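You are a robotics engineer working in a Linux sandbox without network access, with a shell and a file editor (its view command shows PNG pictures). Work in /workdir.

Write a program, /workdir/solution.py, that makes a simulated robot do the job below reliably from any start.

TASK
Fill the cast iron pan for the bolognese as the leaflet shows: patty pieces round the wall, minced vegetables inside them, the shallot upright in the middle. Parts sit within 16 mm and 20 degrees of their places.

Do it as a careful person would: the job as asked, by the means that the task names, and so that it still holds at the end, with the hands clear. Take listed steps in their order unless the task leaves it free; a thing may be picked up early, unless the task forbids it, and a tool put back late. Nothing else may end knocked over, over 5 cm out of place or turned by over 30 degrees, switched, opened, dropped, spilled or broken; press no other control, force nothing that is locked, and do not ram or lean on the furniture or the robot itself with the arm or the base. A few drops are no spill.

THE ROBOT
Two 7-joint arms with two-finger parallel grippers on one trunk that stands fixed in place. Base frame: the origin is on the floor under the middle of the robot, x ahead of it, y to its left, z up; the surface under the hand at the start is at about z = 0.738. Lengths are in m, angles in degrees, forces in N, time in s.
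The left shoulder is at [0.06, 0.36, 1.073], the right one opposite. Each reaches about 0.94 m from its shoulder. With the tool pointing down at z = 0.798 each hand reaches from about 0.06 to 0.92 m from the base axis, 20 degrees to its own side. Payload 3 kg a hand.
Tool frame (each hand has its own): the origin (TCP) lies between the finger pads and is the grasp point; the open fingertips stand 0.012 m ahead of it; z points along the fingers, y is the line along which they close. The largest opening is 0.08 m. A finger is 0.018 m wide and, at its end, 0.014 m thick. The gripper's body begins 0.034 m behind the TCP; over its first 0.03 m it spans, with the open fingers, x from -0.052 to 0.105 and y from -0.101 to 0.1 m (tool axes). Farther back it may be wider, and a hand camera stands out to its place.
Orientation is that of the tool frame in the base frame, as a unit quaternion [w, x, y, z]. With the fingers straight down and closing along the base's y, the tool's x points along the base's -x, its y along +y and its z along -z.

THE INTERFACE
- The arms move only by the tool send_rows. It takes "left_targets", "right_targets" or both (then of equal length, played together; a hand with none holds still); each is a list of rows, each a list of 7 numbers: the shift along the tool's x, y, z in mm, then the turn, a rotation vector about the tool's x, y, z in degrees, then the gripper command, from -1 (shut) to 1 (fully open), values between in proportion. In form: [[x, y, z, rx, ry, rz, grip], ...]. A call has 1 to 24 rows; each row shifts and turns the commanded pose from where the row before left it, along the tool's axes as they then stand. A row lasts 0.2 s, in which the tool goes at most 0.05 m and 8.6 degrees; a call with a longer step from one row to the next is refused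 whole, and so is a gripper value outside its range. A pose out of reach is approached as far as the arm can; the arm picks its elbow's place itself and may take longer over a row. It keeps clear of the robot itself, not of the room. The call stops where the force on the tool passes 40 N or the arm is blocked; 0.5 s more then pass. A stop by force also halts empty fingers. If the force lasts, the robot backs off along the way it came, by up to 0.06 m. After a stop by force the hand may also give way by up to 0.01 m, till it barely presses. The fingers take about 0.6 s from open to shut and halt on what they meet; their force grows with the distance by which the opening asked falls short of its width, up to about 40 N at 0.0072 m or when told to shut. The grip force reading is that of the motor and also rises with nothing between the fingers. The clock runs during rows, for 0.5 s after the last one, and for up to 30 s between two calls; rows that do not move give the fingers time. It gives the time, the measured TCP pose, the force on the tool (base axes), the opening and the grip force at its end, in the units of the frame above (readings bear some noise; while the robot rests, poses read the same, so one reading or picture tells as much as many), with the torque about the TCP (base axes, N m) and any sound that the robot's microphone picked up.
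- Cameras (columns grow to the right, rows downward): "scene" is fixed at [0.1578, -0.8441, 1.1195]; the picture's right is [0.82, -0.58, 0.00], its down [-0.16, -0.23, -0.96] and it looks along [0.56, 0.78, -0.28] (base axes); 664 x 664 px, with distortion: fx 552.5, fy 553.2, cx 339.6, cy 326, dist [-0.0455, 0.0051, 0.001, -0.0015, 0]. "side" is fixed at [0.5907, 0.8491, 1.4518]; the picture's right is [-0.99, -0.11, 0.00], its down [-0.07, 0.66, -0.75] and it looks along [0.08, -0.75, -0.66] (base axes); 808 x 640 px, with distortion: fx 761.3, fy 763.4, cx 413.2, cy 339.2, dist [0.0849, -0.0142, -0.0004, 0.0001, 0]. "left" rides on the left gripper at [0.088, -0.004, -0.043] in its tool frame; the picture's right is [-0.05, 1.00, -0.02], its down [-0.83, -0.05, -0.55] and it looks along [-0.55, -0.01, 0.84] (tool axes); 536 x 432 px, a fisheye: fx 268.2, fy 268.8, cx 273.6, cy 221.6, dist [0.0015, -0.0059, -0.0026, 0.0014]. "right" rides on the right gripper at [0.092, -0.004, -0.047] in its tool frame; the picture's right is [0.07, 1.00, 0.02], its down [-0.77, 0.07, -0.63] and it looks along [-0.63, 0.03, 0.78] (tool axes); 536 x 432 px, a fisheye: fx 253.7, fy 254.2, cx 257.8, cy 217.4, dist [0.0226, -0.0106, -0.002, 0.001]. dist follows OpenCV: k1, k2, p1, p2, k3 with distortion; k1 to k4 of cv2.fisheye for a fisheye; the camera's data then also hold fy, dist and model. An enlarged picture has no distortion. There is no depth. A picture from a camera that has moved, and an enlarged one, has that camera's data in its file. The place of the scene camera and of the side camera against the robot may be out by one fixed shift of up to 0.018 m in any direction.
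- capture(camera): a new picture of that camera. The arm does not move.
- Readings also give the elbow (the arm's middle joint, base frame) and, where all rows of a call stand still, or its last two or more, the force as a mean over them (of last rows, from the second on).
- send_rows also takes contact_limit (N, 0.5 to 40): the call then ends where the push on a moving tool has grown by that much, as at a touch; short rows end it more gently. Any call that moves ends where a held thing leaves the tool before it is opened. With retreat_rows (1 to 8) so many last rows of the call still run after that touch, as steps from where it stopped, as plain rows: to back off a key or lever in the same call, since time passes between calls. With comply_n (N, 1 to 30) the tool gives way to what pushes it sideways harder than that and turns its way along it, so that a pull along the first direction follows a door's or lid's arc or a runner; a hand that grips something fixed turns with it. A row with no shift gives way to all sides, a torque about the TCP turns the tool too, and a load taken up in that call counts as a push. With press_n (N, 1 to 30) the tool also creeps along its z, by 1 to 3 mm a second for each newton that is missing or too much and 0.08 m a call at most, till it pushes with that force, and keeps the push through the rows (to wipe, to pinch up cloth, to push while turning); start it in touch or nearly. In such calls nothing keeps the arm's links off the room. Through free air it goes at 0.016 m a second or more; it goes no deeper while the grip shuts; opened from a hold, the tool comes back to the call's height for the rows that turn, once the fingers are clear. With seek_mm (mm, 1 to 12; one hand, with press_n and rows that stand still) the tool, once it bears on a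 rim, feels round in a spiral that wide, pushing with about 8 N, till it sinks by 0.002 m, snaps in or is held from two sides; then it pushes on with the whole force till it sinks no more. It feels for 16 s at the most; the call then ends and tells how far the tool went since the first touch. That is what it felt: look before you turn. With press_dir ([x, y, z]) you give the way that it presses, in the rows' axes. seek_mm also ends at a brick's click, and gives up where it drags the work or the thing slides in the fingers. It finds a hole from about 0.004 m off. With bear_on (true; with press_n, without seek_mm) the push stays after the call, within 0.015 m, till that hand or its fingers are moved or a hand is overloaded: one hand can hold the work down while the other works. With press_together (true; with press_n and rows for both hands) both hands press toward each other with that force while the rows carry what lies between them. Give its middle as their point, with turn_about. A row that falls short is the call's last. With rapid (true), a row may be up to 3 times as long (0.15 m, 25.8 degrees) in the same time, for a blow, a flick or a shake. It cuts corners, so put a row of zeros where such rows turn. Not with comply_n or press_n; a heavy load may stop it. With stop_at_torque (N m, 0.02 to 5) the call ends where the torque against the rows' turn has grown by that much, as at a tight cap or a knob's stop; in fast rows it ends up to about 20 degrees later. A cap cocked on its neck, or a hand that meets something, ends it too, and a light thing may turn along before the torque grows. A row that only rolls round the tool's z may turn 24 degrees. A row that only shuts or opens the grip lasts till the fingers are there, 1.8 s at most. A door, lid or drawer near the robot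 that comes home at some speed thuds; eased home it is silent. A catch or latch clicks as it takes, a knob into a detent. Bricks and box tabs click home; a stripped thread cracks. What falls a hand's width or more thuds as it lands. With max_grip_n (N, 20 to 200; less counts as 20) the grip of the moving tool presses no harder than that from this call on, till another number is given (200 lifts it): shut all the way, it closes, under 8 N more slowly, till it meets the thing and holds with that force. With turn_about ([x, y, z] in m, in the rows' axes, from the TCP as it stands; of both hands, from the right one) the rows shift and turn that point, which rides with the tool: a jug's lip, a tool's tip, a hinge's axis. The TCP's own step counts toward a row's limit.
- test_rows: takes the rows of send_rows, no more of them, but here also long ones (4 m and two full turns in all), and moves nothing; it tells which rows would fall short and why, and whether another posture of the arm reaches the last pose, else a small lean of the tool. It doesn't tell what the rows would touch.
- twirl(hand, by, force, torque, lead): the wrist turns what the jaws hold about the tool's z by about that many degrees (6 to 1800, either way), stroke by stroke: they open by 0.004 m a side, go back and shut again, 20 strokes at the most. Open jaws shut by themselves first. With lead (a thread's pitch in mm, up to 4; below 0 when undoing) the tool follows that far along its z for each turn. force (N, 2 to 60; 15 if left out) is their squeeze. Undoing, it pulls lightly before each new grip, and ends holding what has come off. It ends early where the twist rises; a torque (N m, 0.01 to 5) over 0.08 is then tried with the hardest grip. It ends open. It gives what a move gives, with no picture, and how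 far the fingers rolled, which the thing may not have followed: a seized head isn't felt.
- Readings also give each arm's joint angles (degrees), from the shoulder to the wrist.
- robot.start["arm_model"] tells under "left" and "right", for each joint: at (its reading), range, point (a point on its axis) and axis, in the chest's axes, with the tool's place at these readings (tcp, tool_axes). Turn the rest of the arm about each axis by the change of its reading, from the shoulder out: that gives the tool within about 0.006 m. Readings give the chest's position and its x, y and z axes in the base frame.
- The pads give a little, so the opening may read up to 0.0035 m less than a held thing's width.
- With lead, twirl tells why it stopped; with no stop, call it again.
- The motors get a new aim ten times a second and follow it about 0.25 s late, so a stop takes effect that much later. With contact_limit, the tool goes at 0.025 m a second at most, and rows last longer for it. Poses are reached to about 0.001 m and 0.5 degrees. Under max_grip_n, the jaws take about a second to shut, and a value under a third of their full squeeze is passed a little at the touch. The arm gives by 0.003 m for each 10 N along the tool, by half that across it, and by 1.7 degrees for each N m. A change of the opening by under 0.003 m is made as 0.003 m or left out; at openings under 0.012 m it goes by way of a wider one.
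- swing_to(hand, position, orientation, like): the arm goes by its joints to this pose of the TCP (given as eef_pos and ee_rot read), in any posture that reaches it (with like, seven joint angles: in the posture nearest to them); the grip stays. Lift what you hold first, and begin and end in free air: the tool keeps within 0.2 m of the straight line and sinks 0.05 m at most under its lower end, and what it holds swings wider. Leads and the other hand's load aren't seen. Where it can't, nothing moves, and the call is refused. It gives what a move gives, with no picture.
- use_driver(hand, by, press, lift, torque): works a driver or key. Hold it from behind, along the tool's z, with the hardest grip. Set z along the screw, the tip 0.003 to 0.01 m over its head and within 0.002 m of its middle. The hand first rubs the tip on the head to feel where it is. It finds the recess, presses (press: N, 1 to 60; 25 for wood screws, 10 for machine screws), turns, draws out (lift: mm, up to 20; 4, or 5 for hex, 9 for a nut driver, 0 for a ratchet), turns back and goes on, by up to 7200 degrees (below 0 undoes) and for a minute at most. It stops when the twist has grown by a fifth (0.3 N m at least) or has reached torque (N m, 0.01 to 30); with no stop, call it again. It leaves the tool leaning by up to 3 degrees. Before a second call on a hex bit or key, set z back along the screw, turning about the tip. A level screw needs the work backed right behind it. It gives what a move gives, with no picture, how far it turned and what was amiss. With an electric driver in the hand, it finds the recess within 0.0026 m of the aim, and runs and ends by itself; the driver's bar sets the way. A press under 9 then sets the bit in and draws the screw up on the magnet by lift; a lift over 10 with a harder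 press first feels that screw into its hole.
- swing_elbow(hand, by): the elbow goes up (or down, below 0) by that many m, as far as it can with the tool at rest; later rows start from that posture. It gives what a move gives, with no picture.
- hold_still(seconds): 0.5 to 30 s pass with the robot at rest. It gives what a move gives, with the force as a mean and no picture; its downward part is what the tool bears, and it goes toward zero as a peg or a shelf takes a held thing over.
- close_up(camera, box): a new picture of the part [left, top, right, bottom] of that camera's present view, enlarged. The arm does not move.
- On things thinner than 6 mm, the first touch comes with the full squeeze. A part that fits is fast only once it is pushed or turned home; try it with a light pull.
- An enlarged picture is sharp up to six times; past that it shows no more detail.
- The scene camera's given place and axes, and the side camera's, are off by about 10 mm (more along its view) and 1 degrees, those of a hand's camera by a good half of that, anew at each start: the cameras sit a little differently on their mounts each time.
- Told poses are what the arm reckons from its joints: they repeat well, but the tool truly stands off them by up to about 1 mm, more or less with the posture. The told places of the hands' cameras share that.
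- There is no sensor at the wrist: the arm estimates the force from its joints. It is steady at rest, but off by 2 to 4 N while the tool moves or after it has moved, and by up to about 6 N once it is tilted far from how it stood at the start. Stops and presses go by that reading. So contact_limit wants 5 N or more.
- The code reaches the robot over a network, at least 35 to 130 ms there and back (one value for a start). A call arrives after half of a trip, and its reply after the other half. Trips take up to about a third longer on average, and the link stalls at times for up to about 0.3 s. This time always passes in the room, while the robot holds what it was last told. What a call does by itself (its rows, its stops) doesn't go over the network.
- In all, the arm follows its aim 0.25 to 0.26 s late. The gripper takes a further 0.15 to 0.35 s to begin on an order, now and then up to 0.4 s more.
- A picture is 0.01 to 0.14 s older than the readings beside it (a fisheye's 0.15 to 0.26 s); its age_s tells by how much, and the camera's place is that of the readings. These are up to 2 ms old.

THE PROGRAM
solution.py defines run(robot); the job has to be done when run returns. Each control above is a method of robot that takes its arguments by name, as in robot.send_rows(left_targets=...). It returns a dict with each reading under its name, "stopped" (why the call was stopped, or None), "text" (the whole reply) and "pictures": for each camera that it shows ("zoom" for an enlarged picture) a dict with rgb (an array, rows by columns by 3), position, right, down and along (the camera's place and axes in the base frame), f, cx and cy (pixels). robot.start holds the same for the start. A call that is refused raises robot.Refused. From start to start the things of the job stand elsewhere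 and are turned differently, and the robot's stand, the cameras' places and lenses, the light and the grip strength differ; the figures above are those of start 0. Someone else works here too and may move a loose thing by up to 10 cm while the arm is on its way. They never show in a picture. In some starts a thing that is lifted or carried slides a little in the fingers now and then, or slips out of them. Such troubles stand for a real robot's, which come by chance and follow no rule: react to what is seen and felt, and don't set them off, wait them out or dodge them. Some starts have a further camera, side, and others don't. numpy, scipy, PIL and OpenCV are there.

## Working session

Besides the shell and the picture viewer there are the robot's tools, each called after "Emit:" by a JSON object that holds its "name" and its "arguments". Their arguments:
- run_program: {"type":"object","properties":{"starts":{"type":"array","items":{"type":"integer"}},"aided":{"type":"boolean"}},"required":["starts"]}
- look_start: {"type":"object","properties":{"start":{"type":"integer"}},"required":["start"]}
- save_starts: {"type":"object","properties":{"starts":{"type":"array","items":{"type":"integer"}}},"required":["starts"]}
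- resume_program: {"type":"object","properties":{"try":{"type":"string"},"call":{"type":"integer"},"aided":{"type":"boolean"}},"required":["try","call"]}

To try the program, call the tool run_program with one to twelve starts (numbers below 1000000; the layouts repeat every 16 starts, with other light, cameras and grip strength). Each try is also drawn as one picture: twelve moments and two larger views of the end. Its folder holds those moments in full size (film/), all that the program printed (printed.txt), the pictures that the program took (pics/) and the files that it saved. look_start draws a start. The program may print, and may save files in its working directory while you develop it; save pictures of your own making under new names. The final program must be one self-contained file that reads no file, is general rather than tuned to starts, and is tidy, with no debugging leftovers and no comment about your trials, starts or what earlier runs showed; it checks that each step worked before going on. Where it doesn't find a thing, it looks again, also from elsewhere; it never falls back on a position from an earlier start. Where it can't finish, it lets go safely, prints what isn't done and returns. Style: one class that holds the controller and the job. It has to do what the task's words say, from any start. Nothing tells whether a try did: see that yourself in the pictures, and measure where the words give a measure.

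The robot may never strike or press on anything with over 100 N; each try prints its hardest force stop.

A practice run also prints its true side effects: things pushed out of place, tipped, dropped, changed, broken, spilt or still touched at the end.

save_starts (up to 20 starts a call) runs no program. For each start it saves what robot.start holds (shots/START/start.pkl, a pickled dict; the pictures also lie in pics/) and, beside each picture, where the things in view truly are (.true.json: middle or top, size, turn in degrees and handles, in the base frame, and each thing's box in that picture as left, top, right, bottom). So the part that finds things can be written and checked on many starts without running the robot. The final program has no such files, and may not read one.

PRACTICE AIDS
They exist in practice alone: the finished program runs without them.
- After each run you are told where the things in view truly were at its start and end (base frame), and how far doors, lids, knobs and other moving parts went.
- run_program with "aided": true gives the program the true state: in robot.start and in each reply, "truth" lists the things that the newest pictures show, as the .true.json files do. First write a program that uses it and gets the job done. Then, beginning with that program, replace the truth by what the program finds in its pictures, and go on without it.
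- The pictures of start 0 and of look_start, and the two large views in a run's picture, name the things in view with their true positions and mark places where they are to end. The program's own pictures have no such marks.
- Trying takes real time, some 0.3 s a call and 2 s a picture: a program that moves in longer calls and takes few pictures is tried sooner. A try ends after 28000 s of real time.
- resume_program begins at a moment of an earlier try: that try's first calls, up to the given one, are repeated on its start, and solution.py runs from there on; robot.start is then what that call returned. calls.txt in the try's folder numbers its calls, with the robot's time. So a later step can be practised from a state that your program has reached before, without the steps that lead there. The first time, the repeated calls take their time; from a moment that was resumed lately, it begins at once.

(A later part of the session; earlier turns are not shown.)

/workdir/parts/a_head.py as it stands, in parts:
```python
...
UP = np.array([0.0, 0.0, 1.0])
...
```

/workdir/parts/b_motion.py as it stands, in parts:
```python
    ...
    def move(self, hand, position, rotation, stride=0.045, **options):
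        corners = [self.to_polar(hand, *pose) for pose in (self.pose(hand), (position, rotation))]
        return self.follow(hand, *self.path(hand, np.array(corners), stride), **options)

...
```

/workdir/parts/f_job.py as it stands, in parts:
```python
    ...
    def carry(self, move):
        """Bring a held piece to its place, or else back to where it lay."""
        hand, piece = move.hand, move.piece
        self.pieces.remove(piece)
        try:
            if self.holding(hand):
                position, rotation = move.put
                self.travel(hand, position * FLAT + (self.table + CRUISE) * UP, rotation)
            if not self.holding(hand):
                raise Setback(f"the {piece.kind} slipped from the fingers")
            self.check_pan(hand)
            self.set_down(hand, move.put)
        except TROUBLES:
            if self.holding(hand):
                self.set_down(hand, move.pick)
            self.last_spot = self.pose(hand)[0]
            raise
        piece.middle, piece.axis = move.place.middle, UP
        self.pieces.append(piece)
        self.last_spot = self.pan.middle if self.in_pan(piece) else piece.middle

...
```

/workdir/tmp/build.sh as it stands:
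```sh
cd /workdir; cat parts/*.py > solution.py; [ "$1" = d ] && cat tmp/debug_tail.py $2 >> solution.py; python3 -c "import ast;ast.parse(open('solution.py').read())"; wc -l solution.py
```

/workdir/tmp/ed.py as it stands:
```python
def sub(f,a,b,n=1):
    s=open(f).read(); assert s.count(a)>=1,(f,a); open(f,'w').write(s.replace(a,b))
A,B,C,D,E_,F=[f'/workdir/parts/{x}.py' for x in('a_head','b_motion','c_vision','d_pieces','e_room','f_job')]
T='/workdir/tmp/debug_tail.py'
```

View /workdir/runs/022_start275/film.png

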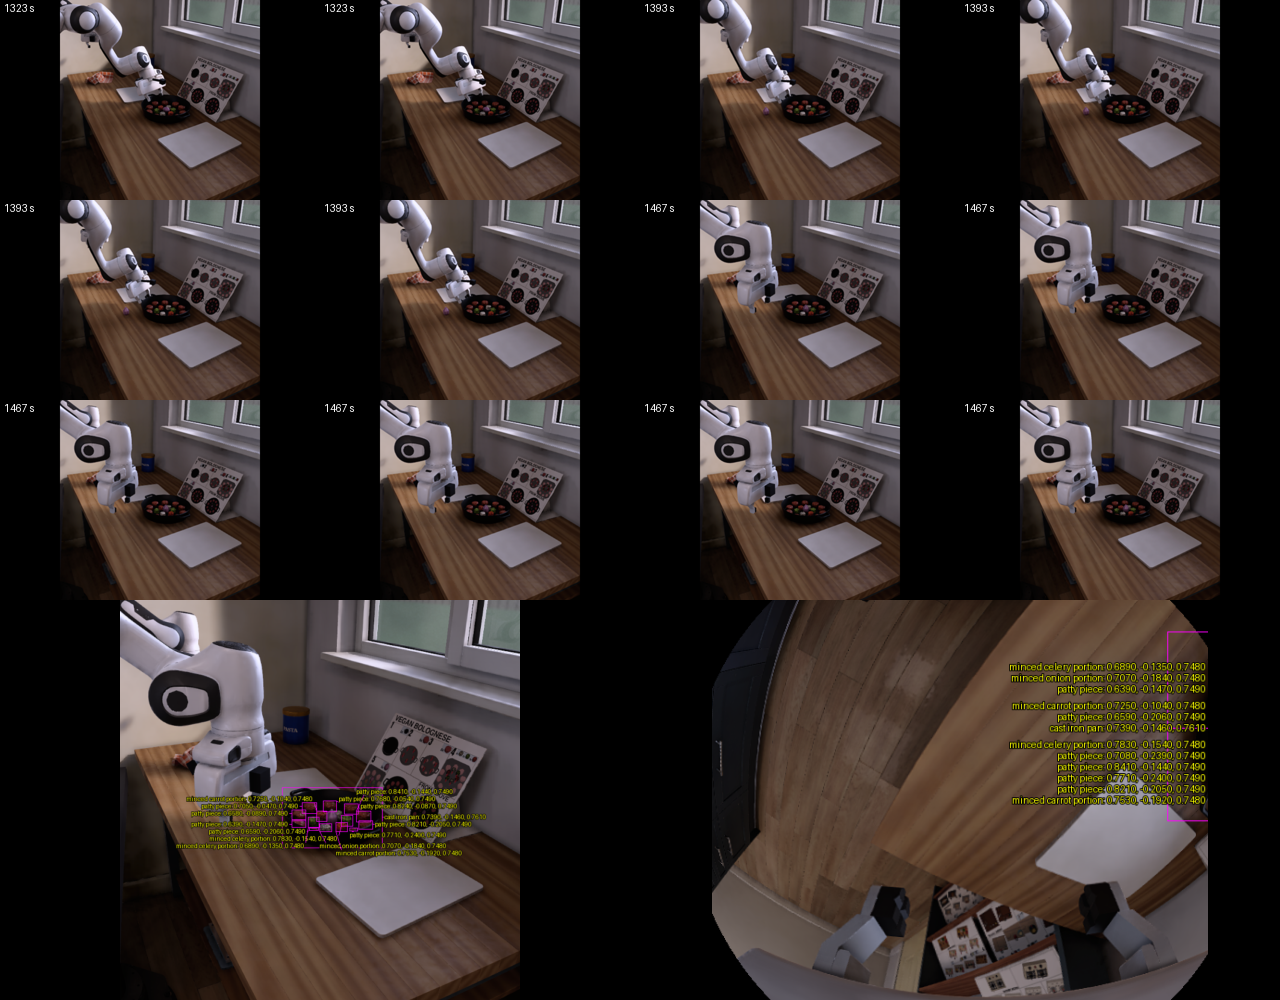

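```bash
cd /workdir; cat parts/c_vision.py
```

```text
    # ---------------------------------------------------------------- pictures

    @staticmethod
    def remounted(view, error):
        """The view with its camera shifted and turned on its bracket."""
        axes = Rotation.from_rotvec(error[3:]).as_matrix() @ view.axes
        return Record(**{**vars(view), "eye": view.eye + error[:3] @ view.axes, "axes": axes})

    @staticmethod
    def as_view(picture):
        return Record(
            rgb=picture["rgb"].astype(np.float32), eye=np.array(picture["position"]),
            axes=np.array([picture[key] for key in ("right", "down", "along")]),
            focal=np.array([picture["f"], picture.get("fy", picture["f"])]),
            middle=np.array([picture["cx"], picture["cy"]]),
            fisheye=picture["dist"] if picture.get("model") == "fisheye" else None)

    @staticmethod
    def project(view, points):
        local = (points - view.eye) @ view.axes.T
        slope = local[..., :2] / np.maximum(local[..., 2:], 1e-3)
        if view.fisheye is not None:
            radius = np.linalg.norm(slope, axis=-1, keepdims=True) + 1e-9
            angle = np.arctan(radius)
            slope = slope * angle * np.polyval([*view.fisheye[::-1], 1], angle ** 2) / radius
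        return np.clip(slope * view.focal + view.middle, -5000, 5000).astype(np.float32)

    def camera_on_tool(self, hand):
        """A hand's camera with its place and axes in the tool frame."""
        camera = self.as_view(self.robot.start["pictures"][hand])
        position, rotation = self.pose(hand)
        camera.eye = rotation.inv().apply(camera.eye - position)
        camera.axes = rotation.inv().apply(camera.axes)
        return camera

    def hand_view(self, hand, picture, finger_margin):
        """A hand camera's picture, with a mask of what the lens and the fingers leave free."""
        view = self.remounted(self.as_view(picture), self.mount_error[hand])
        view.free = np.ones(view.rgb.shape[:2], np.uint8)
        if view.fisheye is not None:
            rows, columns = np.indices(view.free.shape) - view.middle[::-1, None, None]
            view.free[np.hypot(rows, columns) > 0.51 * view.free.shape[1]] = 0
        position, rotation = self.pose(hand)
        for low, high in FINGER + (0, self.opening(hand) / 2, 0):
            box = np.where(list(np.ndindex(2, 2, 2)), low - finger_margin, high + finger_margin)
            for corners in (box, box * (1, -1, 1)):
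                pixels = self.project(view, position + rotation.apply(corners)).astype(np.int32)
                cv2.fillConvexPoly(view.free, cv2.convexHull(pixels), 0)
        return view

    def capture(self, hand):
        margin = 0.004 if self.mount_error[hand].any() else 0.012
        return self.hand_view(hand, self.robot.capture(camera=hand)["pictures"][hand], margin)

    def close_up(self, hand, spot, half_angle):
        position, rotation = self.pose(hand)
        camera = self.remounted(self.camera[hand], self.mount_error[hand])
        half = int(camera.focal[0] * np.radians(half_angle))
        middle = self.project(camera, rotation.inv().apply(spot - position)).astype(int)
        middle = np.clip(middle, half, np.array(camera.rgb.shape[1::-1]) - half)
        reply = self.robot.close_up(camera=hand, box=np.r_[middle - half, middle + half].tolist())
        return self.hand_view(hand, reply["pictures"]["zoom"], 0.002)

    def plan_view(self, view, middle, half, step, angle=0.0, normal=UP):
        """The picture redrawn on a square in space, its columns running along that angle."""
        axes = np.array([heading(angle), np.cross(normal, heading(angle))])
        ticks = np.arange(-half, half, step)
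        points = middle + ticks[None, :, None] * axes[0] + ticks[:, None, None] * axes[1]
        pixels = self.project(view, points)
        rgb = cv2.remap(view.rgb, pixels, None, cv2.INTER_LINEAR, borderMode=cv2.BORDER_REPLICATE)
        seen = cv2.remap(view.free, pixels, None, cv2.INTER_NEAREST) > 0
        return Record(rgb=rgb, seen=seen, points=points, axes=axes, normal=normal, step=step,
                      eye=view.eye)

    @staticmethod
    def on_plan(plan, points):
        """Where these points show in a plan view, in its pixels."""
        corner, normal, rays = plan.points[0, 0], plan.normal, points - plan.eye
        hits = plan.eye + rays * ((corner - plan.eye) @ normal / (rays @ normal))[..., None]
        return (hits - corner) @ plan.axes.T / plan.step

    @staticmethod
    def detail(plan, widest):
        """Fine structure of a plan view, free of its brightness."""
        grey = np.log(plan.rgb.mean(-1) + 0.15 * plan.rgb.mean() + 2)
        return np.clip(128 + 160 * (blur(grey, 0.7) - blur(grey, widest)), 0, 255).astype(np.uint8)

    @staticmethod
    def chroma(rgb):
        level = np.log(rgb + 0.02 * rgb.max(-1, keepdims=True) + 1)
        return level[..., [0, 2]] - level[..., [1]]

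    def white_of(self, plans):
        """The colour that a white board has in these plan views of it."""
        pixels = np.vstack([plan.rgb[plan.seen] for plan in plans])
        pixels = pixels[pixels.sum(1) >= np.median(pixels.sum(1))]
        blueness = self.chroma(pixels) @ (-1, 1)
        white = np.median(pixels[blueness >= np.percentile(blueness, 70)], axis=0)
        return white / white.mean()

    def matches(self, first, second):
        """The same corners in two plan views, as points on their plane."""
        images = [self.detail(plan, 12) for plan in (first, second)]
        shared = grown(first.seen & second.seen, -12).astype(np.uint8)
        here = cv2.goodFeaturesToTrack(blur(images[0], 1.2), 120, 0.02, 7, mask=shared, blockSize=9)
        if here is None:
            return np.zeros((2, 0, 3))
        window = dict(winSize=(25, 25), maxLevel=3)
        there, found, _ = cv2.calcOpticalFlowPyrLK(*images, here, None, **window)
        back, refound, _ = cv2.calcOpticalFlowPyrLK(*images[::-1], there, None, **window)
        good = (found & refound > 0) & (np.linalg.norm(here - back, axis=-1) < 0.5)
        return first.points[0, 0] + np.array([here[good], there[good]]) @ first.axes * first.step

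    def fit_mount(self, views):
        """The bracket error that makes views taken from one spot agree."""
        middle = views[0].eye * FLAT + (self.table + 0.025) * UP
        error = np.zeros(6)

        def disagreement(guess, pairs):
            gaps = []
            for pair in pairs:
                hits = []
                for view, rays in pair:
                    view = self.remounted(view, guess)
                    rays = rays @ view.axes
                    hits.append(view.eye + rays * (middle[2] - view.eye[2]) / rays[:, 2:])
                gaps.append((hits[0] - hits[1])[:, :2].ravel())
            return 1000 * np.concatenate(gaps)

        for loss in ("soft_l1", "cauchy", "cauchy"):
            moved = [self.remounted(view, error) for view in views]
            plans = [self.plan_view(view, middle, 0.24, 0.001) for view in moved]
            pairs = [[(views[i], (points - moved[i].eye) @ moved[i].axes.T)
                      for i, points in zip((0, k), self.matches(plans[0], plans[k]))]
                     for k in range(1, len(views))]
            if sum(len(pair[0][1]) >= 8 for pair in pairs) < 2:
                raise Setback("too little in view to calibrate a hand camera")
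            fit = least_squares(disagreement, error, args=(pairs,), loss=loss, f_scale=0.5,
                                x_scale=0.01)
            error = fit.x
        if np.median(abs(fit.fun)) > 0.8:
            raise Setback("a hand camera's calibration does not fit")
        return error

    def stereo(self, views, middle, half, step):
        """Plan views of a pair, and the point in space that each pixel of the first shows."""
        baseline = views[1].eye - views[0].eye
        first, second = plans = [self.plan_view(view, middle, half, step, bearing(baseline))
                                 for view in views]
        images = [self.detail(plan, 6) for plan in plans]
        matcher = cv2.StereoSGBM_create(
            -48, 128, 5, P1=200, P2=1000, disp12MaxDiff=1, preFilterCap=63, uniquenessRatio=10,
            speckleWindowSize=150, speckleRange=1, mode=cv2.STEREO_SGBM_MODE_HH)
        padded = [np.pad(image, ((0, 0), (80, 48)), constant_values=128) for image in images]
        shift = matcher.compute(*padded)[:, 80:-48].astype(np.float32) / 16
        rows, columns = np.indices(shift.shape, np.float32)
        warped = cv2.remap(images[1], columns - shift, rows, cv2.INTER_LINEAR)
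        seen = cv2.remap(second.seen.astype(np.uint8), columns - shift, rows, cv2.INTER_NEAREST)
        a, b = (image - blur(image, 3) for image in (images[0], warped))
        likeness = blur(a * b, 3) / np.sqrt(blur(a * a, 3) * blur(b * b, 3) + 16)
        sure = (likeness > 0.5) & (shift > -48) & first.seen & (seen > 0)
        span = np.linalg.norm(baseline)
        depth = span / np.maximum(span + shift * step, 0.1 * span)
        points = first.eye + (first.points - first.eye) * depth[..., None]
        return Record(plans=plans, points=points, sure=sure, step=step)

    # ---------------------------------------------------------------- pan and leaflet

    def rim_level(self, radius):
        return self.table + RIM_HEIGHT * radius

    def redness(self, view, points):
        """Log of the red channel at rows and columns of points (the iron has least); NaN unseen."""
        pixels = self.project(view, points)
        red = np.log(blur(view.rgb[..., 0], 0.7) + 0.15 * view.rgb[..., 0].mean() + 1)
        seen = cv2.remap(view.free, pixels, None, cv2.INTER_NEAREST) > 0
        return np.where(seen, cv2.remap(red, pixels, None, cv2.INTER_LINEAR), np.nan)

    def spot_pan(self, view):
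        """Rough middle and radius of the best dark circle of a pan's size."""
        step = 0.003
        plan = self.plan_view(view, np.array([0.68, 0, self.rim_level(0.14)]), 0.54, step)
        red = self.redness(view, plan.points)
        slopes = [np.clip(np.nan_to_num(slope), -0.15, 0.15) for slope in np.gradient(blur(red, 1))]
        offsets = np.indices((121, 121)) - 60.0
        distance = np.hypot(*offsets) + 1e-9
        found = []
        for radius in np.arange(0.12, 0.166, 0.004):
            ring = abs(distance - radius / step) < 1.5
            score = sum(cv2.filter2D(slope, -1, ring * offset / distance / ring.sum())
                        for slope, offset in zip(slopes, offsets))
            score[abs(plan.points[..., 0] - 0.68) > 0.25] = 0
            found.append((score.max(), plan.points.reshape(-1, 3)[score.argmax()], radius))
        return max(found, key=lambda circle: circle[0])[1:]

    def rim_points(self, view, middle, radius, reach):
        """Edge points near a supposed rim, for the directions in which it is in view."""
        spokes = heading(np.arange(0, 360, 2.0))
        middle = middle * FLAT + (self.rim_level(radius) - 0.002) * UP
        radii = radius + np.arange(-reach, reach, 0.0005)
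        red = self.redness(view, middle + spokes[:, None] * radii[:, None])
        rise = red[:, 6:] - red[:, :-6]
        usable = ~np.isnan(rise).any(1) & (spokes @ (view.eye - middle) < radius)
        return middle + spokes[usable] * radii[3 + rise[usable].argmax(1), None]

    def fit_pan(self, view):
        """The pan's middle, radius and handle angle in a view from above."""
        middle, radius = self.spot_pan(view)
        for reach in (0.02, 0.01, 0.008):
            edge = self.rim_points(view, middle, radius, reach)
            if len(edge) < 70:
                raise Setback("the pan is not in view")
            fit = least_squares(lambda x: 1000 * (apart(edge[:, :2], x[:2]) - x[2]),
                                [*middle[:2], radius], loss="cauchy", f_scale=100 * reach)
            middle, radius = fit.x * FLAT, fit.x[2]
        if np.mean(abs(fit.fun) < 1.5) < 0.55:
            raise Setback("the pan's rim is not found")
        radius += RIM_BEVEL
        return Record(middle=middle, radius=radius, angle=self.handle_angle(view, middle, radius))

    def handle_angle(self, view, middle, radius):
        """Bearing of the right handle: where two dark loops stand opposite each other."""
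        angles = np.arange(-180, 180, 0.5)
        outward, across = heading(angles)[:, None], heading(angles + 90)[:, None]
        middle = middle + (self.rim_level(radius) - 0.006) * UP

        def along_loop(growth):
            legs = [(out, side * (0.23 + growth)) for out in (1.07, 1.1, 1.13) for side in (-1, 1)]
            bar = [(1.19 + growth, side) for side in np.linspace(-0.16, 0.16, 9)]
            out, side = radius * np.array(legs + bar).T[..., None]
            return self.redness(view, middle + out * outward + side * across)

        contrast = np.minimum(along_loop(-0.08), along_loop(0.08)) - along_loop(0)
        score = np.clip(np.nan_to_num(contrast), -0.2, 0.5).mean(1).reshape(2, -1).sum(0)
        return angles[gaussian_filter(score, 2, mode="wrap").argmax()]

    def fit_leaflet(self, views, pan):
        """The slanting card behind the pan: the middle of its foot, its axes and half width."""
        middle = pan.middle + (0.28, 0, self.table + 0.06)
        scan = self.stereo(views, middle, 0.36, 0.0015)
        points = scan.points[scan.sure]
        points = points[(abs(points[:, 2] - self.table - 0.1) < 0.085)
                        & (apart(points, pan.middle) > pan.radius + 0.01)
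                        & (apart(points, middle) < 0.32)]
        if len(points) < 500:
            raise Setback("the leaflet is not in view")
        triples = points[self.chance.integers(len(points), size=(3, 400))]
        normals = unit(np.cross(triples[1] - triples[0], triples[2] - triples[0]) + 1e-12)
        close = abs(points @ normals.T - dot(triples[0], normals)) < 0.004
        card = points[close[:, np.argmax(close.sum(0) * (abs(abs(normals[:, 2]) - 0.6) < 0.3))]]
        normal = np.linalg.svd(card - card.mean(0), full_matrices=False)[2][2]
        normal *= np.sign(normal[2])
        across = unit(np.cross(normal, UP))
        slope = np.cross(across, normal)
        foot = card.mean(0) - slope * (card[:, 2].mean() - self.table) / slope[2]
        ends = []
        for outward in (across, -across):
            marks = np.percentile((card - foot) @ outward, 99) + np.arange(-0.04, 0.03, 0.001)
            grid = foot + marks[:, None, None] * outward + np.linspace(0.01, 0.1)[:, None] * slope
            rgb = cv2.remap(views[0].rgb, self.project(views[0], grid), None, cv2.INTER_LINEAR)
            warmth = np.median(self.chroma(rgb) @ (1, -1), axis=1)
            ends.append(foot + outward * marks[3 + np.argmax(warmth[6:] - warmth[:-6])])
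        return Record(foot=np.mean(ends, 0), axes=np.array([across, slope, normal]),
                      half=apart(*ends) / 2)
```

```bash
cd /workdir; cat parts/d_pieces.py
```

```text
    # ---------------------------------------------------------------- food

    def outline(self, kind):
        return OUTLINES[kind] * self.pan.radius

    def size(self, kind):
        """Radius and half height."""
        return self.outline(kind).max(0)

    def surface(self, piece):
        """Points on rings round a piece."""
        radii, heights = self.outline(piece.kind)[1:-1].T[..., None, None]
        ring = Rotation.from_rotvec(tilting(piece.axis)).apply(heading(np.arange(0, 360, 20.0)))
        return (piece.middle + radii * ring + heights * piece.axis).reshape(-1, 3)

    def depth_outside(self, piece, points):
        """About how far these points lie outside a piece."""
        outline = self.outline(piece.kind)
        normals = unit(np.diff(outline, axis=0)) @ [[0, -1], [1, 0]]
        along = (points - piece.middle) @ piece.axis
        across = np.linalg.norm(points - piece.middle - along[:, None] * piece.axis, axis=1)
        return (np.c_[across, along] @ normals.T - dot(outline[1:], normals)).max(1)

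    def overlaps(self, piece, others):
        return any(self.depth_outside(other, piece.middle[None])[0] < 0.006 for other in others)

    def in_pan(self, piece):
        return apart(piece.middle, self.pan.middle) < self.pan.radius

    def over_floor(self, piece):
        """Height of a piece's lowest point over the pan, the table or a board."""
        levels = self.table + np.array([PAN_BOTTOM] if self.in_pan(piece) else [0, BOARD_TOP])
        return min(self.surface(piece)[:, 2].min() - levels, key=abs)

    def silhouette(self, plan, piece):
        mask = np.zeros(plan.seen.shape, np.uint8)
        pixels = np.round(self.on_plan(plan, self.surface(piece))).astype(np.int32)
        return cv2.fillConvexPoly(mask, cv2.convexHull(pixels), 1) > 0

    def in_view(self, scan, piece):
        for plan in scan.plans:
            pixels = self.on_plan(plan, self.surface(piece)).astype(int)
            if (pixels.min() < 4 or pixels.max() >= len(plan.seen) - 4
                    or plan.seen[pixels[:, 1], pixels[:, 0]].mean() < 0.97
                    or self.sight_room(piece.middle, plan.eye) < 0.008):
                return False
        return True

    def describe(self, plan, white):
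        """Give each pixel its chromaticity and a bin of colour and roughness."""
        plan.rgb = plan.rgb / white
        plan.chroma = self.chroma(blur(plan.rgb, 1.2))
        grey = plan.rgb.mean(-1)
        roughness = blur(abs(blur(grey, 0.8) - blur(grey, 2)), 1.5) / grey.mean()
        bins = np.dstack([(plan.chroma + (0.6, 1.6)) / (0.06, 0.08),
                          2.5 * np.log(roughness + 1e-6) + 14]).astype(int)
        plan.bins = np.ravel_multi_index(np.moveaxis(bins, -1, 0), (32, 30, 12), mode="clip")

    def contour(self, plan, piece):
        """Edge pixels of what looks like the inside of a supposed piece, and how it stands out."""
        mm = 0.001 / plan.step
        mask = self.silhouette(plan, piece)
        left, top, width, height = cv2.boundingRect(mask.astype(np.uint8))
        corner = np.maximum(np.array([left, top]) - round(12 * mm), 0)
        window = np.s_[corner[1]:top + height + round(12 * mm),
                       corner[0]:left + width + round(12 * mm)]
        mask, bins = mask[window], plan.bins[window]
        core, around = grown(mask, -2 * mm), ~grown(mask, 3 * mm)

        def share(region):
            counts = np.bincount(bins[region], minlength=32 * 30 * 12) / (region.sum() + 1)
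            return gaussian_filter(counts.reshape(32, 30, 12), 0.8).ravel()[bins] + 1e-7

        odds = blur(1 / (1 + share(around) / share(core)), mm)
        alike = (odds > 0.5) & grown(mask, 6 * mm) | grown(mask, -8 * mm)
        alike = grown(grown(alike, -6 * mm), 6 * mm).astype(np.uint8)
        edges, _ = cv2.findContours(alike, cv2.RETR_EXTERNAL, cv2.CHAIN_APPROX_SIMPLE)
        if not (edges and core.any() and around.any()):
            return None, 0.0
        contrast = odds[core].mean() - odds[around & grown(mask, 8 * mm)].mean()
        return max(edges, key=cv2.contourArea)[:, 0] + corner, contrast

    def excess_mm(self, plan, piece, contour):
        """How far a piece reaches beyond a contour, all round.

        Contours come out too wide against the dark iron, and for the onion, which stands out
        by its roughness alone.
        """
        spokes = heading(np.arange(0, 360, 15.0))[:, :2].T
        reach = (self.on_plan(plan, self.surface(piece)) @ spokes).max(0)
        excess = 1000 * plan.step * (reach - (contour @ spokes).max(0))
        halo = (1, 3) if self.in_pan(piece) else (0, 2 * (piece.kind == "onion"))
        return excess + np.clip(-excess.mean(), *halo)

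    @staticmethod
    def colour_misfit(kind, chroma):
        hue, saturation = bearing(chroma), np.linalg.norm(chroma, axis=-1)
        hues, saturations = COLOURS[kind]
        return (abs(hue - np.clip(hue, *hues)) / 10
                + 4 * abs(np.log((np.clip(saturation, *saturations) + 0.1) / (saturation + 0.1))))

    def fit_piece(self, scan, piece):
        """Fit a supposed piece to the stereo points and to its contour in both views.

        The shallot is too smooth to give true points; it keeps its tilt and rests on a floor.
        """
        bulb = piece.kind == "shallot"

        def shifted(x):
            axis = (yawing(3 * x[3]).apply(piece.axis) if bulb else
                    Rotation.from_rotvec(tilting(piece.axis)).apply(unit(np.append(x[3:], 20))))
            return Record(kind=piece.kind, middle=piece.middle + x[:3] / 1000, axis=axis,
                          doubt=np.inf)

        def misfits_mm(x):
            guess = shifted(x)
            afloat = 2000 * self.over_floor(guess) if bulb else 0
            return ([self.excess_mm(plan, guess, edge) for plan, edge in zip(scan.plans, contours)]
                    + [1000 * self.depth_outside(guess, points), np.append(0.1 * x, afloat)])

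        for tolerance in (3.0, 1.5, 1.0):
            contours, contrasts = zip(*(self.contour(plan, piece) for plan in scan.plans))
            if min(contrasts) < 0.2:
                return shifted(np.zeros(5))
            core = grown(self.silhouette(scan.plans[0], piece), -0.002 / scan.step)
            stride = core.sum() // 150 + 1
            points = scan.points[core & scan.sure & (not bulb)][::stride]
            piece = shifted(least_squares(lambda x: np.concatenate(misfits_mm(x)), np.zeros(5),
                                          loss="cauchy", f_scale=tolerance, x_scale=5.0,
                                          max_nfev=8).x)
        *edges, depths, _ = (np.minimum(abs(part), 4) for part in misfits_mm(np.zeros(5)))
        piece.doubt = (np.mean(edges) + 0.5 * depths.sum() / (len(depths) + 1)
                       + 4 * max(0, 0.8 - np.mean(contrasts))
                       + self.colour_misfit(piece.kind, np.median(scan.plans[0].chroma[core], 0))
                       + 200 * max(0, self.table - 0.006 - self.surface(piece)[:, 2].min())
                       + np.clip(250 * abs(self.over_floor(piece)) - 1, 0, 1.2))
        if bulb:
            piece.doubt += 0.8
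        else:
            piece.doubt += 6 * max(0, 0.45 - np.sum(depths < 2.5) * stride / core.sum())
            piece.axis *= np.copysign(1, piece.axis[2])
        piece.doubt += 0.3 * (tilt(piece.axis) > 40)
        return piece

    def identify(self, scan, patch):
        """The piece that best explains what shows in this patch of the first view, if any."""
        plan = scan.plans[0]
        points = scan.points[patch & scan.raised]
        kinds = [kind for kind in COLOURS
                 if np.percentile(self.colour_misfit(kind, plan.chroma[patch]), 30) < 1]
        best = Record(doubt=np.inf)
        for axis in (UP, *unit(heading(np.arange(30, 360, 60.0)) + LYING_SLOPE * UP)):
            for kind in kinds:
                radius, half = self.size(kind)
                if kind == "shallot":
                    middle = plan.points[patch].mean(0)
                elif len(points) > 10 and axis[1] >= 0:
                    middle = np.median(points, 0) - (half if axis is UP else radius) * UP
                else:
                    continue
                piece = self.fit_piece(scan, Record(kind=kind, middle=middle, axis=axis))
                best = min(best, piece, key=lambda fit: fit.doubt)
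            if not 1.7 < best.doubt < 5.5:
                break
        return best if best.doubt < 3.2 and self.in_view(scan, best) else None

    def settle(self, piece, others):
        """Stand a piece flat, if it nearly does or if nothing could hold it up at a slant."""
        gap = self.over_floor(Record(kind=piece.kind, middle=piece.middle, axis=UP))
        surface = self.surface(piece)
        room = np.minimum(self.off_food(surface, others), self.off_pan(surface)).min()
        unpropped = self.in_pan(piece) and room > 0.003 and gap < 0.0035
        lumpy = piece.kind == "patty" and abs(gap) < 0.0022
        if tilt(piece.axis) < (40 if lumpy or unpropped else 11 * (abs(gap) < 0.0055)):
            piece.middle, piece.axis = piece.middle - gap * UP, UP

    def find_pieces(self, scan, white):
        """All the food that a scan shows: the known pieces anew, then whatever else stands out."""
        for plan in scan.plans:
            self.describe(plan, white)
        plan = scan.plans[0]
        height = scan.points[..., 2] - self.table
        scan.raised = scan.sure & (height > 0.016) & (height < 0.07) & ~self.fixed(scan.points)
        red, blue = np.moveaxis(plan.chroma, -1, 0)
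        purple = (red > 0.25) & (blue > 0) & plan.seen & ~self.fixed(plan.points)
        light = blur(plan.rgb.max(-1), 2)
        iron = ((light < 0.26 * np.percentile(light, 97))
                & (apart(plan.points, self.pan.middle) < self.pan.radius))
        promise = blur((scan.raised | purple) & ~iron, 0.007 / scan.step)
        hidden = [piece for piece in self.pieces if not self.in_view(scan, piece)]
        fits = [self.fit_piece(scan, piece) for piece in self.pieces if piece not in hidden]
        fits = [piece for piece in fits if piece.doubt < 3.2 and tilt(piece.axis) < 40]
        known = [piece for piece in fits if piece.kind != "shallot"
                 and (self.in_pan(piece) or piece.doubt < 1.6)]
        for piece in [piece for piece in known if piece.doubt < 2.3] + hidden:
            promise[grown(self.silhouette(plan, piece), 0.005 / scan.step)] = 0
        while promise.max() > 0.35:
            distance = apart(plan.points, plan.points.reshape(-1, 3)[promise.argmax()])
            promise[distance < 0.016] = 0
            piece = self.identify(scan, distance < 0.011)
            if piece:
                fits.append(piece)
                promise[grown(self.silhouette(plan, piece), 0.005 / scan.step)] = 0
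        pieces = []
        for piece in sorted(fits, key=lambda fit: fit.doubt - 0.5 * (fit in known)):
            if not self.overlaps(piece, pieces + (hidden if piece.doubt > 2 else [])):
                pieces.append(piece)
        for piece in pieces:
            self.settle(piece, [other for other in pieces + hidden if other is not piece])
        return pieces

    def find_board(self, plan):
        """Lines round as much of a white board as a plan view shows; None if there is none."""
        warmth, light = plan.chroma @ (1, -1), plan.rgb.mean(-1)
        white = ((warmth < 0.35) & plan.seen & ~self.fixed(plan.points)
                 & (apart(plan.points, self.pan.middle) > self.pan.radius + 0.02))
        for piece in self.pieces:
            white &= ~grown(self.silhouette(plan, piece), 4)
        if white.any():
            white &= warmth < np.average(warmth[white], weights=light[white] ** 4 + 1) + 0.13
        white = grown(grown(white, -0.008 / plan.step), 0.008 / plan.step)
        if not white.any():
            return None
        labels = cv2.connectedComponents(white.astype(np.uint8))[1]
        rays = plan.points[labels == np.bincount(labels[white], light[white]).argmax()] - plan.eye
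        top = plan.eye + rays * (self.table + BOARD_TOP - plan.eye[2]) / rays[:, 2:]
        return ConvexHull(top[:, :2]).equations
```

```bash
cd /workdir; cat parts/e_room.py
```

```text
    # ---------------------------------------------------------------- clearances

    @staticmethod
    def hand_points(hand, position, rotation, opening):
        """Points along the edges of the hand and the wrist, for each of these poses."""
        finger = np.vstack([box_edges(*box, 0.007) for box in FINGER]) + (0, opening / 2, 0)
        local = np.vstack([finger, finger * (1, -1, 1), *(box_edges(*box, 0.018) for box in PALM)])
        points = position[:, None] + local @ rotation.inv().as_matrix()
        along = rotation.apply(UP)
        flange = position - 0.207 * along
        axle = unit(np.cross(along, flange - SHOULDER[hand]))
        frame = np.stack([np.cross(axle, along), axle, along], 1)
        wrist = flange[:, None] + box_edges(*WRIST, 0.1) @ frame
        return np.hstack([points, wrist]).astype(np.float32)

    def off_room(self, points):
        """Distance from the leaflet, the wall and sill behind it, and what flanks the work."""
        card = self.leaflet
        offset = points - card.foot
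        left, back, up = (offset @ axis for axis in (card.axes[0], unit(card.axes[1] * FLAT), UP))
        stand = outside(abs(left) - card.half, offset @ card.axes[2],
                        up - 1.5 * card.half * card.axes[1, 2])
        sill = outside(0.09 - back, 0.27 - up)
        flanks = outside(np.minimum(left + 0.6, 0.75 - left), -0.22 - back)
        return np.min([stand, sill, flanks, 0.175 - back], 0)

    def off_pan(self, points):
        """Distance from the pan's flaring wall and from its handles."""
        pan = self.pan
        along, across = (abs((points - pan.middle) @ heading(pan.angle + turn)) for turn in (0, 90))
        out, above = apart(points, pan.middle), points[..., 2] - self.rim_level(pan.radius)
        wall = outside(0.97 * pan.radius + 0.17 * np.minimum(above, 0) - out,
                       out - pan.radius - 0.003, above)
        handles = outside(abs(along - 1.13 * pan.radius) - 0.13 * pan.radius,
                          across - 0.28 * pan.radius, above)
        return np.minimum(wall, handles)

    def off_board(self, points):
        """Distance from the board last seen."""
        room = points[..., 2] - self.table - BOARD_TOP
        low = room < 0.005
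        beyond = (points[low, :2] @ self.board[:, :2].T + self.board[:, 2]).max(-1)
        room[low] = outside(beyond - 0.002, room[low])
        return room

    def off_food(self, points, pieces):
        room = np.ones(points.shape[:-1])
        for piece in pieces:
            surface = self.surface(piece)
            beside = apart(points, piece.middle) - apart(surface, piece.middle).max()
            room = np.minimum(room, outside(beside, points[..., 2] - surface[:, 2].max()))
        return room

    def fixed(self, points):
        """Which of these points belong to the pan or the room."""
        return np.minimum(self.off_pan(points), self.off_room(points)) < 0.005

    def sight_room(self, spot, eye):
        """How closely the pan or the room comes to the lines of sight to a spot."""
        line = np.linspace(spot, eye, 30)[1:]
        return np.minimum(self.off_pan(line), self.off_room(line)).min(0)

    # ---------------------------------------------------------------- planning

    def strain(self, hand, position, rotation):
        """Cost of these poses for the arm."""
        span, bend, roll = self.posture(hand, position, rotation)
        twist = self.to_polar(hand, position, rotation)[:, 5]
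        return (penalty(span, 0.69, 0.7175) + penalty(span, 0.32, 0.24) + penalty(bend, 32, 18)
                + penalty(np.maximum(abs(roll), abs(twist)), 150, 163))

    def jitter(self, count):
        """Random costs, so that what is tried after a setback differs from what failed."""
        return self.chance.uniform(0, min(self.setbacks, 4), count)

    def viewpoint(self, hand, spot, distance, baseline, twist):
        """The two hand poses of a stereo pair that looks down on a spot, near this twist."""
        yaw, lean, off_axis = (grid.ravel() for grid in np.meshgrid(
            np.arange(0, 360, 15), np.arange(-12, 37, 8), (30, 40, 50)))
        rotation = attitude(yaw, lean)
        eye = spot - distance * attitude(yaw, lean - off_axis).apply(UP)
        position = eye - rotation.apply(self.camera[hand].eye)
        cost = (((off_axis - lean) / 20) ** 2 + (off_axis > 45) + self.jitter(len(yaw))
                + abs(self.to_polar(hand, position, rotation)[:, 5] - twist) / 60)
        sidestep = rotation.apply([0, baseline / 2, 0])
        for step in (-sidestep, sidestep):
            points = self.hand_points(hand, position + step, rotation, 0.08)
            room = np.minimum(self.off_room(points), self.off_pan(points))
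            room = np.minimum(room, points[..., 2] - self.table - 0.055).min(1)
            cost += (self.strain(hand, position + step, rotation) + penalty(room, 0.025, 0.012)
                     + 400 * np.maximum(0.02 - self.sight_room(spot, eye + step), 0))
        best = cost.argmin()
        if np.isinf(cost[best]):
            raise Setback(f"the {hand} hand has no view of a spot")
        return [(position[best] + side * sidestep[best], rotation[best]) for side in (-1, 1)]

    def holds(self, hand, piece, grid, opening, others, floor):
        """The poses and costs of the hand at a piece, for a grid of yaws and grasps."""
        yaw, lean, rise, short, _ = grid.T
        upright, frame = attitude(yaw, lean), Rotation.from_rotvec(tilting(piece.axis))
        rotation = frame * upright
        position = piece.middle + frame.apply(rise[:, None] * UP
                                              - short[:, None] * upright.apply(UP) * FLAT)
        cost = np.maximum(self.strain(hand, position, rotation),
                          self.strain(hand, position * FLAT + (self.table + CRUISE) * UP, rotation))
        close = [other for other in others if apart(other.middle, piece.middle) < 0.14]
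        usable = np.flatnonzero(np.isfinite(cost))
        points = self.hand_points(hand, position[usable], rotation[usable], opening)
        for distance, easy, limit in ((lambda p: p[..., 2] - floor, 0.003, 0.001),
                                      (self.off_pan, 0.007, 0.002),
                                      (self.off_room, 0.016, 0.004),
                                      (lambda p: self.off_food(p, close), 0.007, -0.001)):
            cost[usable] += penalty(distance(points).min(1), easy, limit)
            clear = np.isfinite(cost[usable])
            usable, points = usable[clear], points[clear]
        if self.board is not None and floor < self.table + BOARD_TOP - 0.002:
            cost[usable] += np.clip(5000 * (0.003 - self.off_board(points).min(1)), 0, 30)
        return Record(position=position, rotation=rotation, cost=cost + self.jitter(len(cost)),
                      twist=self.to_polar(hand, position, rotation)[:, 5], opening=opening)

    def width(self, kind):
        """Opening at which the jaws squeeze a piece a little."""
        return 1.96 * self.size(kind)[0] - 0.0012

    def pick_options(self, hand, piece, grid):
        """Holds square to a piece, tipped toward the arm for reach, or less slanted than it is."""
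        others = [other for other in self.pieces if other is not piece]
        floor = np.clip(self.surface(piece)[:, 2].min(),
                        self.table + PAN_BOTTOM * self.in_pan(piece), self.table + BOARD_TOP)
        inward = heading(bearing(SHOULDER[hand] - piece.middle))
        steady, slant = piece.kind != "shallot", tilt(piece.axis)
        axes = [(piece.axis, 0), (unit(piece.axis + (0.2 if steady else 0.12) * inward), 6)]
        axes += [(Rotation.from_rotvec(tilting(piece.axis) * (1 - less / slant)).apply(UP), less / 6)
                 for less in (12, 24) if steady and less < slant + 5]
        for (axis, cost), (slack, more) in product(axes, ((4, 0), (2, 7))):
            holds = self.holds(hand, Record(middle=piece.middle, axis=axis), grid,
                               self.width(piece.kind) + slack * JAW_STEP, others, floor)
            closing = holds.rotation.apply([0, 1, 0])
            holds.cost += (cost + more + 6 * abs(closing @ UP) + 8 * abs(closing @ piece.axis)
                           + abs(holds.twist - self.twist(hand)) / 200)
            yield holds

    def place_options(self, hand, place, grid, others):
        """Holds that let a piece go on this place or just over it."""
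        if self.off_food(self.surface(place), others).min() > 0.002:
            for drop, cost in ((0.001, 0), (0.005, 3)):
                holds = self.holds(hand, Record(middle=place.middle + drop * UP, axis=place.axis),
                                   grid, self.width(place.kind) + 2 * JAW_STEP, others,
                                   self.surface(place)[:, 2].min())
                holds.cost += cost
                yield holds

    def plan_move(self, hand, piece, place, grid, picks):
        """The best pair of holds with the same grasp, so that the piece arrives as it should."""
        best = Record(cost=np.inf)
        others = [other for other in self.pieces if other is not piece]
        index = np.arange(len(grid)).reshape(-1, len(GRASPS))
        i, k = (rows.ravel() for rows in np.broadcast_arrays(index[:, None], index[None]))
        for put in self.place_options(hand, place, grid, others):
            for pick in picks:
                cost = (pick.cost[i] + put.cost[k] + grid[i, 4]
                        + abs(pick.twist[i] - put.twist[k]) / 150)
                n = cost.argmin()
                if cost[n] < best.cost:
                    best = Record(cost=cost[n], hand=hand, piece=piece, place=place,
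                                  pick=(pick.position[i[n]], pick.rotation[i[n]]),
                                  put=(put.position[k[n]], put.rotation[k[n]]),
                                  opening=pick.opening)
        return best

    def resting(self, kind, spot, level, axis=UP):
        place = Record(kind=kind, middle=spot * FLAT, axis=axis)
        place.middle[2] = self.table + level - self.surface(place)[:, 2].min()
        return place

    def by_pan(self, back, left):
        """A spot on the table, so far behind the pan's middle and to its left."""
        across = self.leaflet.axes[0]
        return self.pan.middle + back * np.cross(across, UP) + left * across

    @staticmethod
    def nearest_hand(spot):
        return "left" if spot[1] > 0 else "right"

    def progress(self):
        """The open places of each step, and the pieces that are not on a place."""
        pan, steps, loose = self.pan, [], list(self.pieces)
        for step in STEPS:
            steps.append([])
            for kind, out, angle in step:
                spot = pan.middle + out * pan.radius * heading(pan.angle + angle)
                there = [piece for piece in loose if piece.kind == kind
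                         and apart(piece.middle, spot) < 0.009 and tilt(piece.axis) < 17
                         and self.surface(piece)[:, 2].min() < self.table + 0.011]
                if there:
                    loose.remove(there[0])
                else:
                    steps[-1].append(self.resting(kind, spot, PAN_BOTTOM))
        return [places for places in steps if places], loose

    @staticmethod
    def wanted(steps, loose):
        return [piece for piece in loose if any(piece.kind == place.kind for place in steps[0])]

    def candidates(self, steps, loose):
        """Moves that serve the first open step, each with a handicap.

        Besides the direct ones there are moves to the free table before the pan: they hand a
        piece over to the other arm, get it out of another piece's way, stand it up, or lay it
        where it can be stood up.
        """
        places = sum(steps, [])
        stretch = np.array([[apart(place.middle, SHOULDER[self.nearest_hand(piece.middle)]) ** 6
                             + 100 * (piece.kind != place.kind) for piece in loose]
                            for place in places])
        shared_out = {places[i]: self.nearest_hand(loose[k].middle)
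                      for i, k in zip(*linear_sum_assignment(stretch))}
        wanted = self.wanted(steps, loose)
        spots = [self.by_pan(-self.pan.radius - 0.07, left) for left in (0, 0.075, -0.075)]
        for piece in loose:
            handicap = 2.5 * (piece not in self.fresh) + 2 * (not self.in_pan(piece))
            handicap += 2 * max(0, piece.doubt - 2)
            hand = self.nearest_hand(piece.middle)
            arms = [arm for arm in SIDE if apart(piece.middle, SHOULDER[arm]) < 0.91
                    and piece.middle[1] * SIDE[arm] > -0.28]
            for place, arm in product(steps[0], arms):
                if piece.kind == place.kind:
                    crossing = 4 * (arm != shared_out.get(place)) + 2 * (arm != hand)
                    yield handicap + crossing, arm, piece, place
            aside = tilt(piece.axis) < 14 and apart(np.array(spots), piece.middle).min() < 0.03
            in_way = any(apart(piece.middle, other.middle) < 0.07 for other in wanted + steps[0])
            axes = [(UP, 12 if piece in wanted else 18)]
            if tilt(piece.axis) > 60:
                axes.append((yawing(180 - bearing(piece.axis)).apply(piece.axis), 35))
            if in_way and not aside:
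                for spot, (axis, more) in product(spots, axes):
                    yield handicap + more, hand, piece, self.resting(piece.kind, spot, 0, axis)

    def next_move(self, steps, loose):
        """The cheapest move; if it is a hard one, the angles between the grid's are tried too."""
        best = Record(cost=np.inf)
        moves = sorted(self.candidates(steps, loose), key=lambda move: move[0])
        for first_yaw, more_lean in ((0, 0), (5, 3), (5, 0), (0, 3)):
            grid = np.array([(yaw, lean + more_lean, *rest)
                             for yaw in range(first_yaw, 360, 10) for lean, *rest in GRASPS])
            picks = {}
            for handicap, hand, piece, place in moves:
                if best.cost < handicap + 6:
                    break
                if (hand, piece) not in picks:
                    picks[hand, piece] = list(self.pick_options(hand, piece, grid))
                plan = self.plan_move(hand, piece, place, grid, picks[hand, piece])
                plan.cost += handicap
                best = min(best, plan, key=lambda option: option.cost)
            if best.cost < 20:
                break
        return best
```

```bash
cd /workdir/tmp; python3 - <<'E'
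from ed import *
sub(F,"piece.middle, piece.axis = move.place.middle, UP","piece.middle, piece.axis = move.place.middle, move.place.axis")
E
python3 mkres.py 020_start260 122; grep -n "" /workdir/runs/020_start260/log.txt | awk -F'[][]' '$2>1330 && $2<1420' | cut -c1-220 | head -30
```

```text
1459 solution.py
020_start260 964 1386.3
165:[1331] LOOK d115 F 0.3s ce(0.788,-0.243 z10.2 t2 D0.8) ce(0.780,-0.173 z10.6 t13 D1.2)
166:[1339] LOOK d116 F 0.6s pa(0.888,-0.252 z0.5 t5 D2.3)
167:[1346] LOOK d117 F 0.6s ca(0.759,-0.375 z10.5 t19 D0.9) pa(0.887,-0.254 z0.1 t1 D2.1)
168:[1354] LOOK d118 F 0.1s 
169:[1361] LOOK d119 F 0.6s ca(0.759,-0.376 z8.8 t9 D1.6)
170:[1369] LOOK d120 F 0.2s ca(0.758,-0.374 z8.0 t24 D1.2)
171:[1376] LOOK d121 F 0.2s 
172:[1386] LOOK d122 N 0.2s on(0.799,0.284 z10.2 t3 D1.3)
173:[1399] LOOK d123 N 1.0s pa(0.886,-0.254 z0.7 t5 D2.5)
174:[1399] TAKE right patty [ 0.886 -0.254  0.756] t0 -> [0.59  0.056 0.761] cost 12.4 slack 12 lean 18/18 rise 9.5/10.5
175:[1410] CREEP [ 0.6 -0.1 33.2] [-0.   0.7  0.1] 0.2 [-0.1, 1.1, 0.8]
176:[1418] PINCH 36.5 45.0:0.0 42.0:0.1 39.0:0.0 37.1:2.5 37.1:2.5m True
```

Emit:
{"name": "resume_program", "arguments": {"try": "020_start260", "call": 964}}

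```text
start 260: the program ran to its end; ended at 3238 s after 1187 calls; force stops 0; side effects: none; picture: runs/023_start260/film.png
truly, at the start (base frame, m): cast iron pan middle [0.684, 0.041, 0.773], turned -81.0 degrees; patty piece middle [0.561, -0.186, 0.767], turned 86.0 degrees; patty piece middle [0.606, 0.418, 0.767], turned 78.0 degrees; patty piece middle [0.608, -0.412, 0.767], turned 63.0 degrees; patty piece middle [0.588, 0.373, 0.767], turned -98.0 degrees; patty piece middle [0.887, -0.255, 0.756], turned -60.0 degrees; patty piece middle [0.639, 0.264, 0.767], turned 22.0 degrees; patty piece middle [0.66, -0.408, 0.767], turned -82.0 degrees; patty piece middle [0.673, 0.379, 0.767], turned -81.0 degrees; patty piece middle [0.787, -0.308, 0.767], turned 176.0 degrees; patty piece middle [0.661, 0.456, 0.767], turned 3.0 degrees; minced carrot portion middle [0.76, -0.375, 0.766], turned -129.0 degrees; minced celery portion middle [0.788, -0.243, 0.766], turned 105.0 degrees; minced onion portion middle [0.8, 0.286, 0.766], turned 96.0 degrees; minced carrot portion middle [0.839, 0.523, 0.766], turned -97.0 degrees; minced celery portion middle [0.781, -0.173, 0.766], turned 41.0 degrees
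truly, at the end (base frame, m): cast iron pan middle [0.684, 0.041, 0.773], turned -81.0 degrees; patty piece middle [0.749, -0.028, 0.761], turned 155.0 degrees; patty piece middle [0.728, 0.123, 0.761], turned -13.0 degrees; patty piece middle [0.6, -0.001, 0.761], turned 104.0 degrees; patty piece middle [0.778, 0.024, 0.761], turned 42.0 degrees; patty piece middle [0.59, 0.055, 0.761], turned 92.0 degrees; patty piece middle [0.672, 0.13, 0.761], turned 11.0 degrees; patty piece middle [0.697, -0.055, 0.761], turned -32.0 degrees; patty piece middle [0.617, 0.108, 0.761], turned -100.0 degrees; patty piece middle [0.64, -0.045, 0.761], turned -165.0 degrees; patty piece middle [0.767, 0.08, 0.761], turned -101.0 degrees; minced carrot portion middle [0.689, -0.004, 0.76], turned -97.0 degrees; minced celery portion middle [0.644, 0.055, 0.76], turned 135.0 degrees; minced onion portion middle [0.717, 0.067, 0.76], turned -25.0 degrees; minced carrot portion middle [0.678, 0.082, 0.76], turned -87.0 degrees; minced celery portion middle [0.723, 0.024, 0.76], turned 61.0 degrees
Trying again: no piece can be brought to an open place
Trying again: no piece can be brought to an open place
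Trying again: no piece can be brought to an open place
Trying again: no piece can be brought to an open place
Trying again: no piece can be brought to an open place
Trying again: no piece can be brought to an open place
The pan is filled.
```

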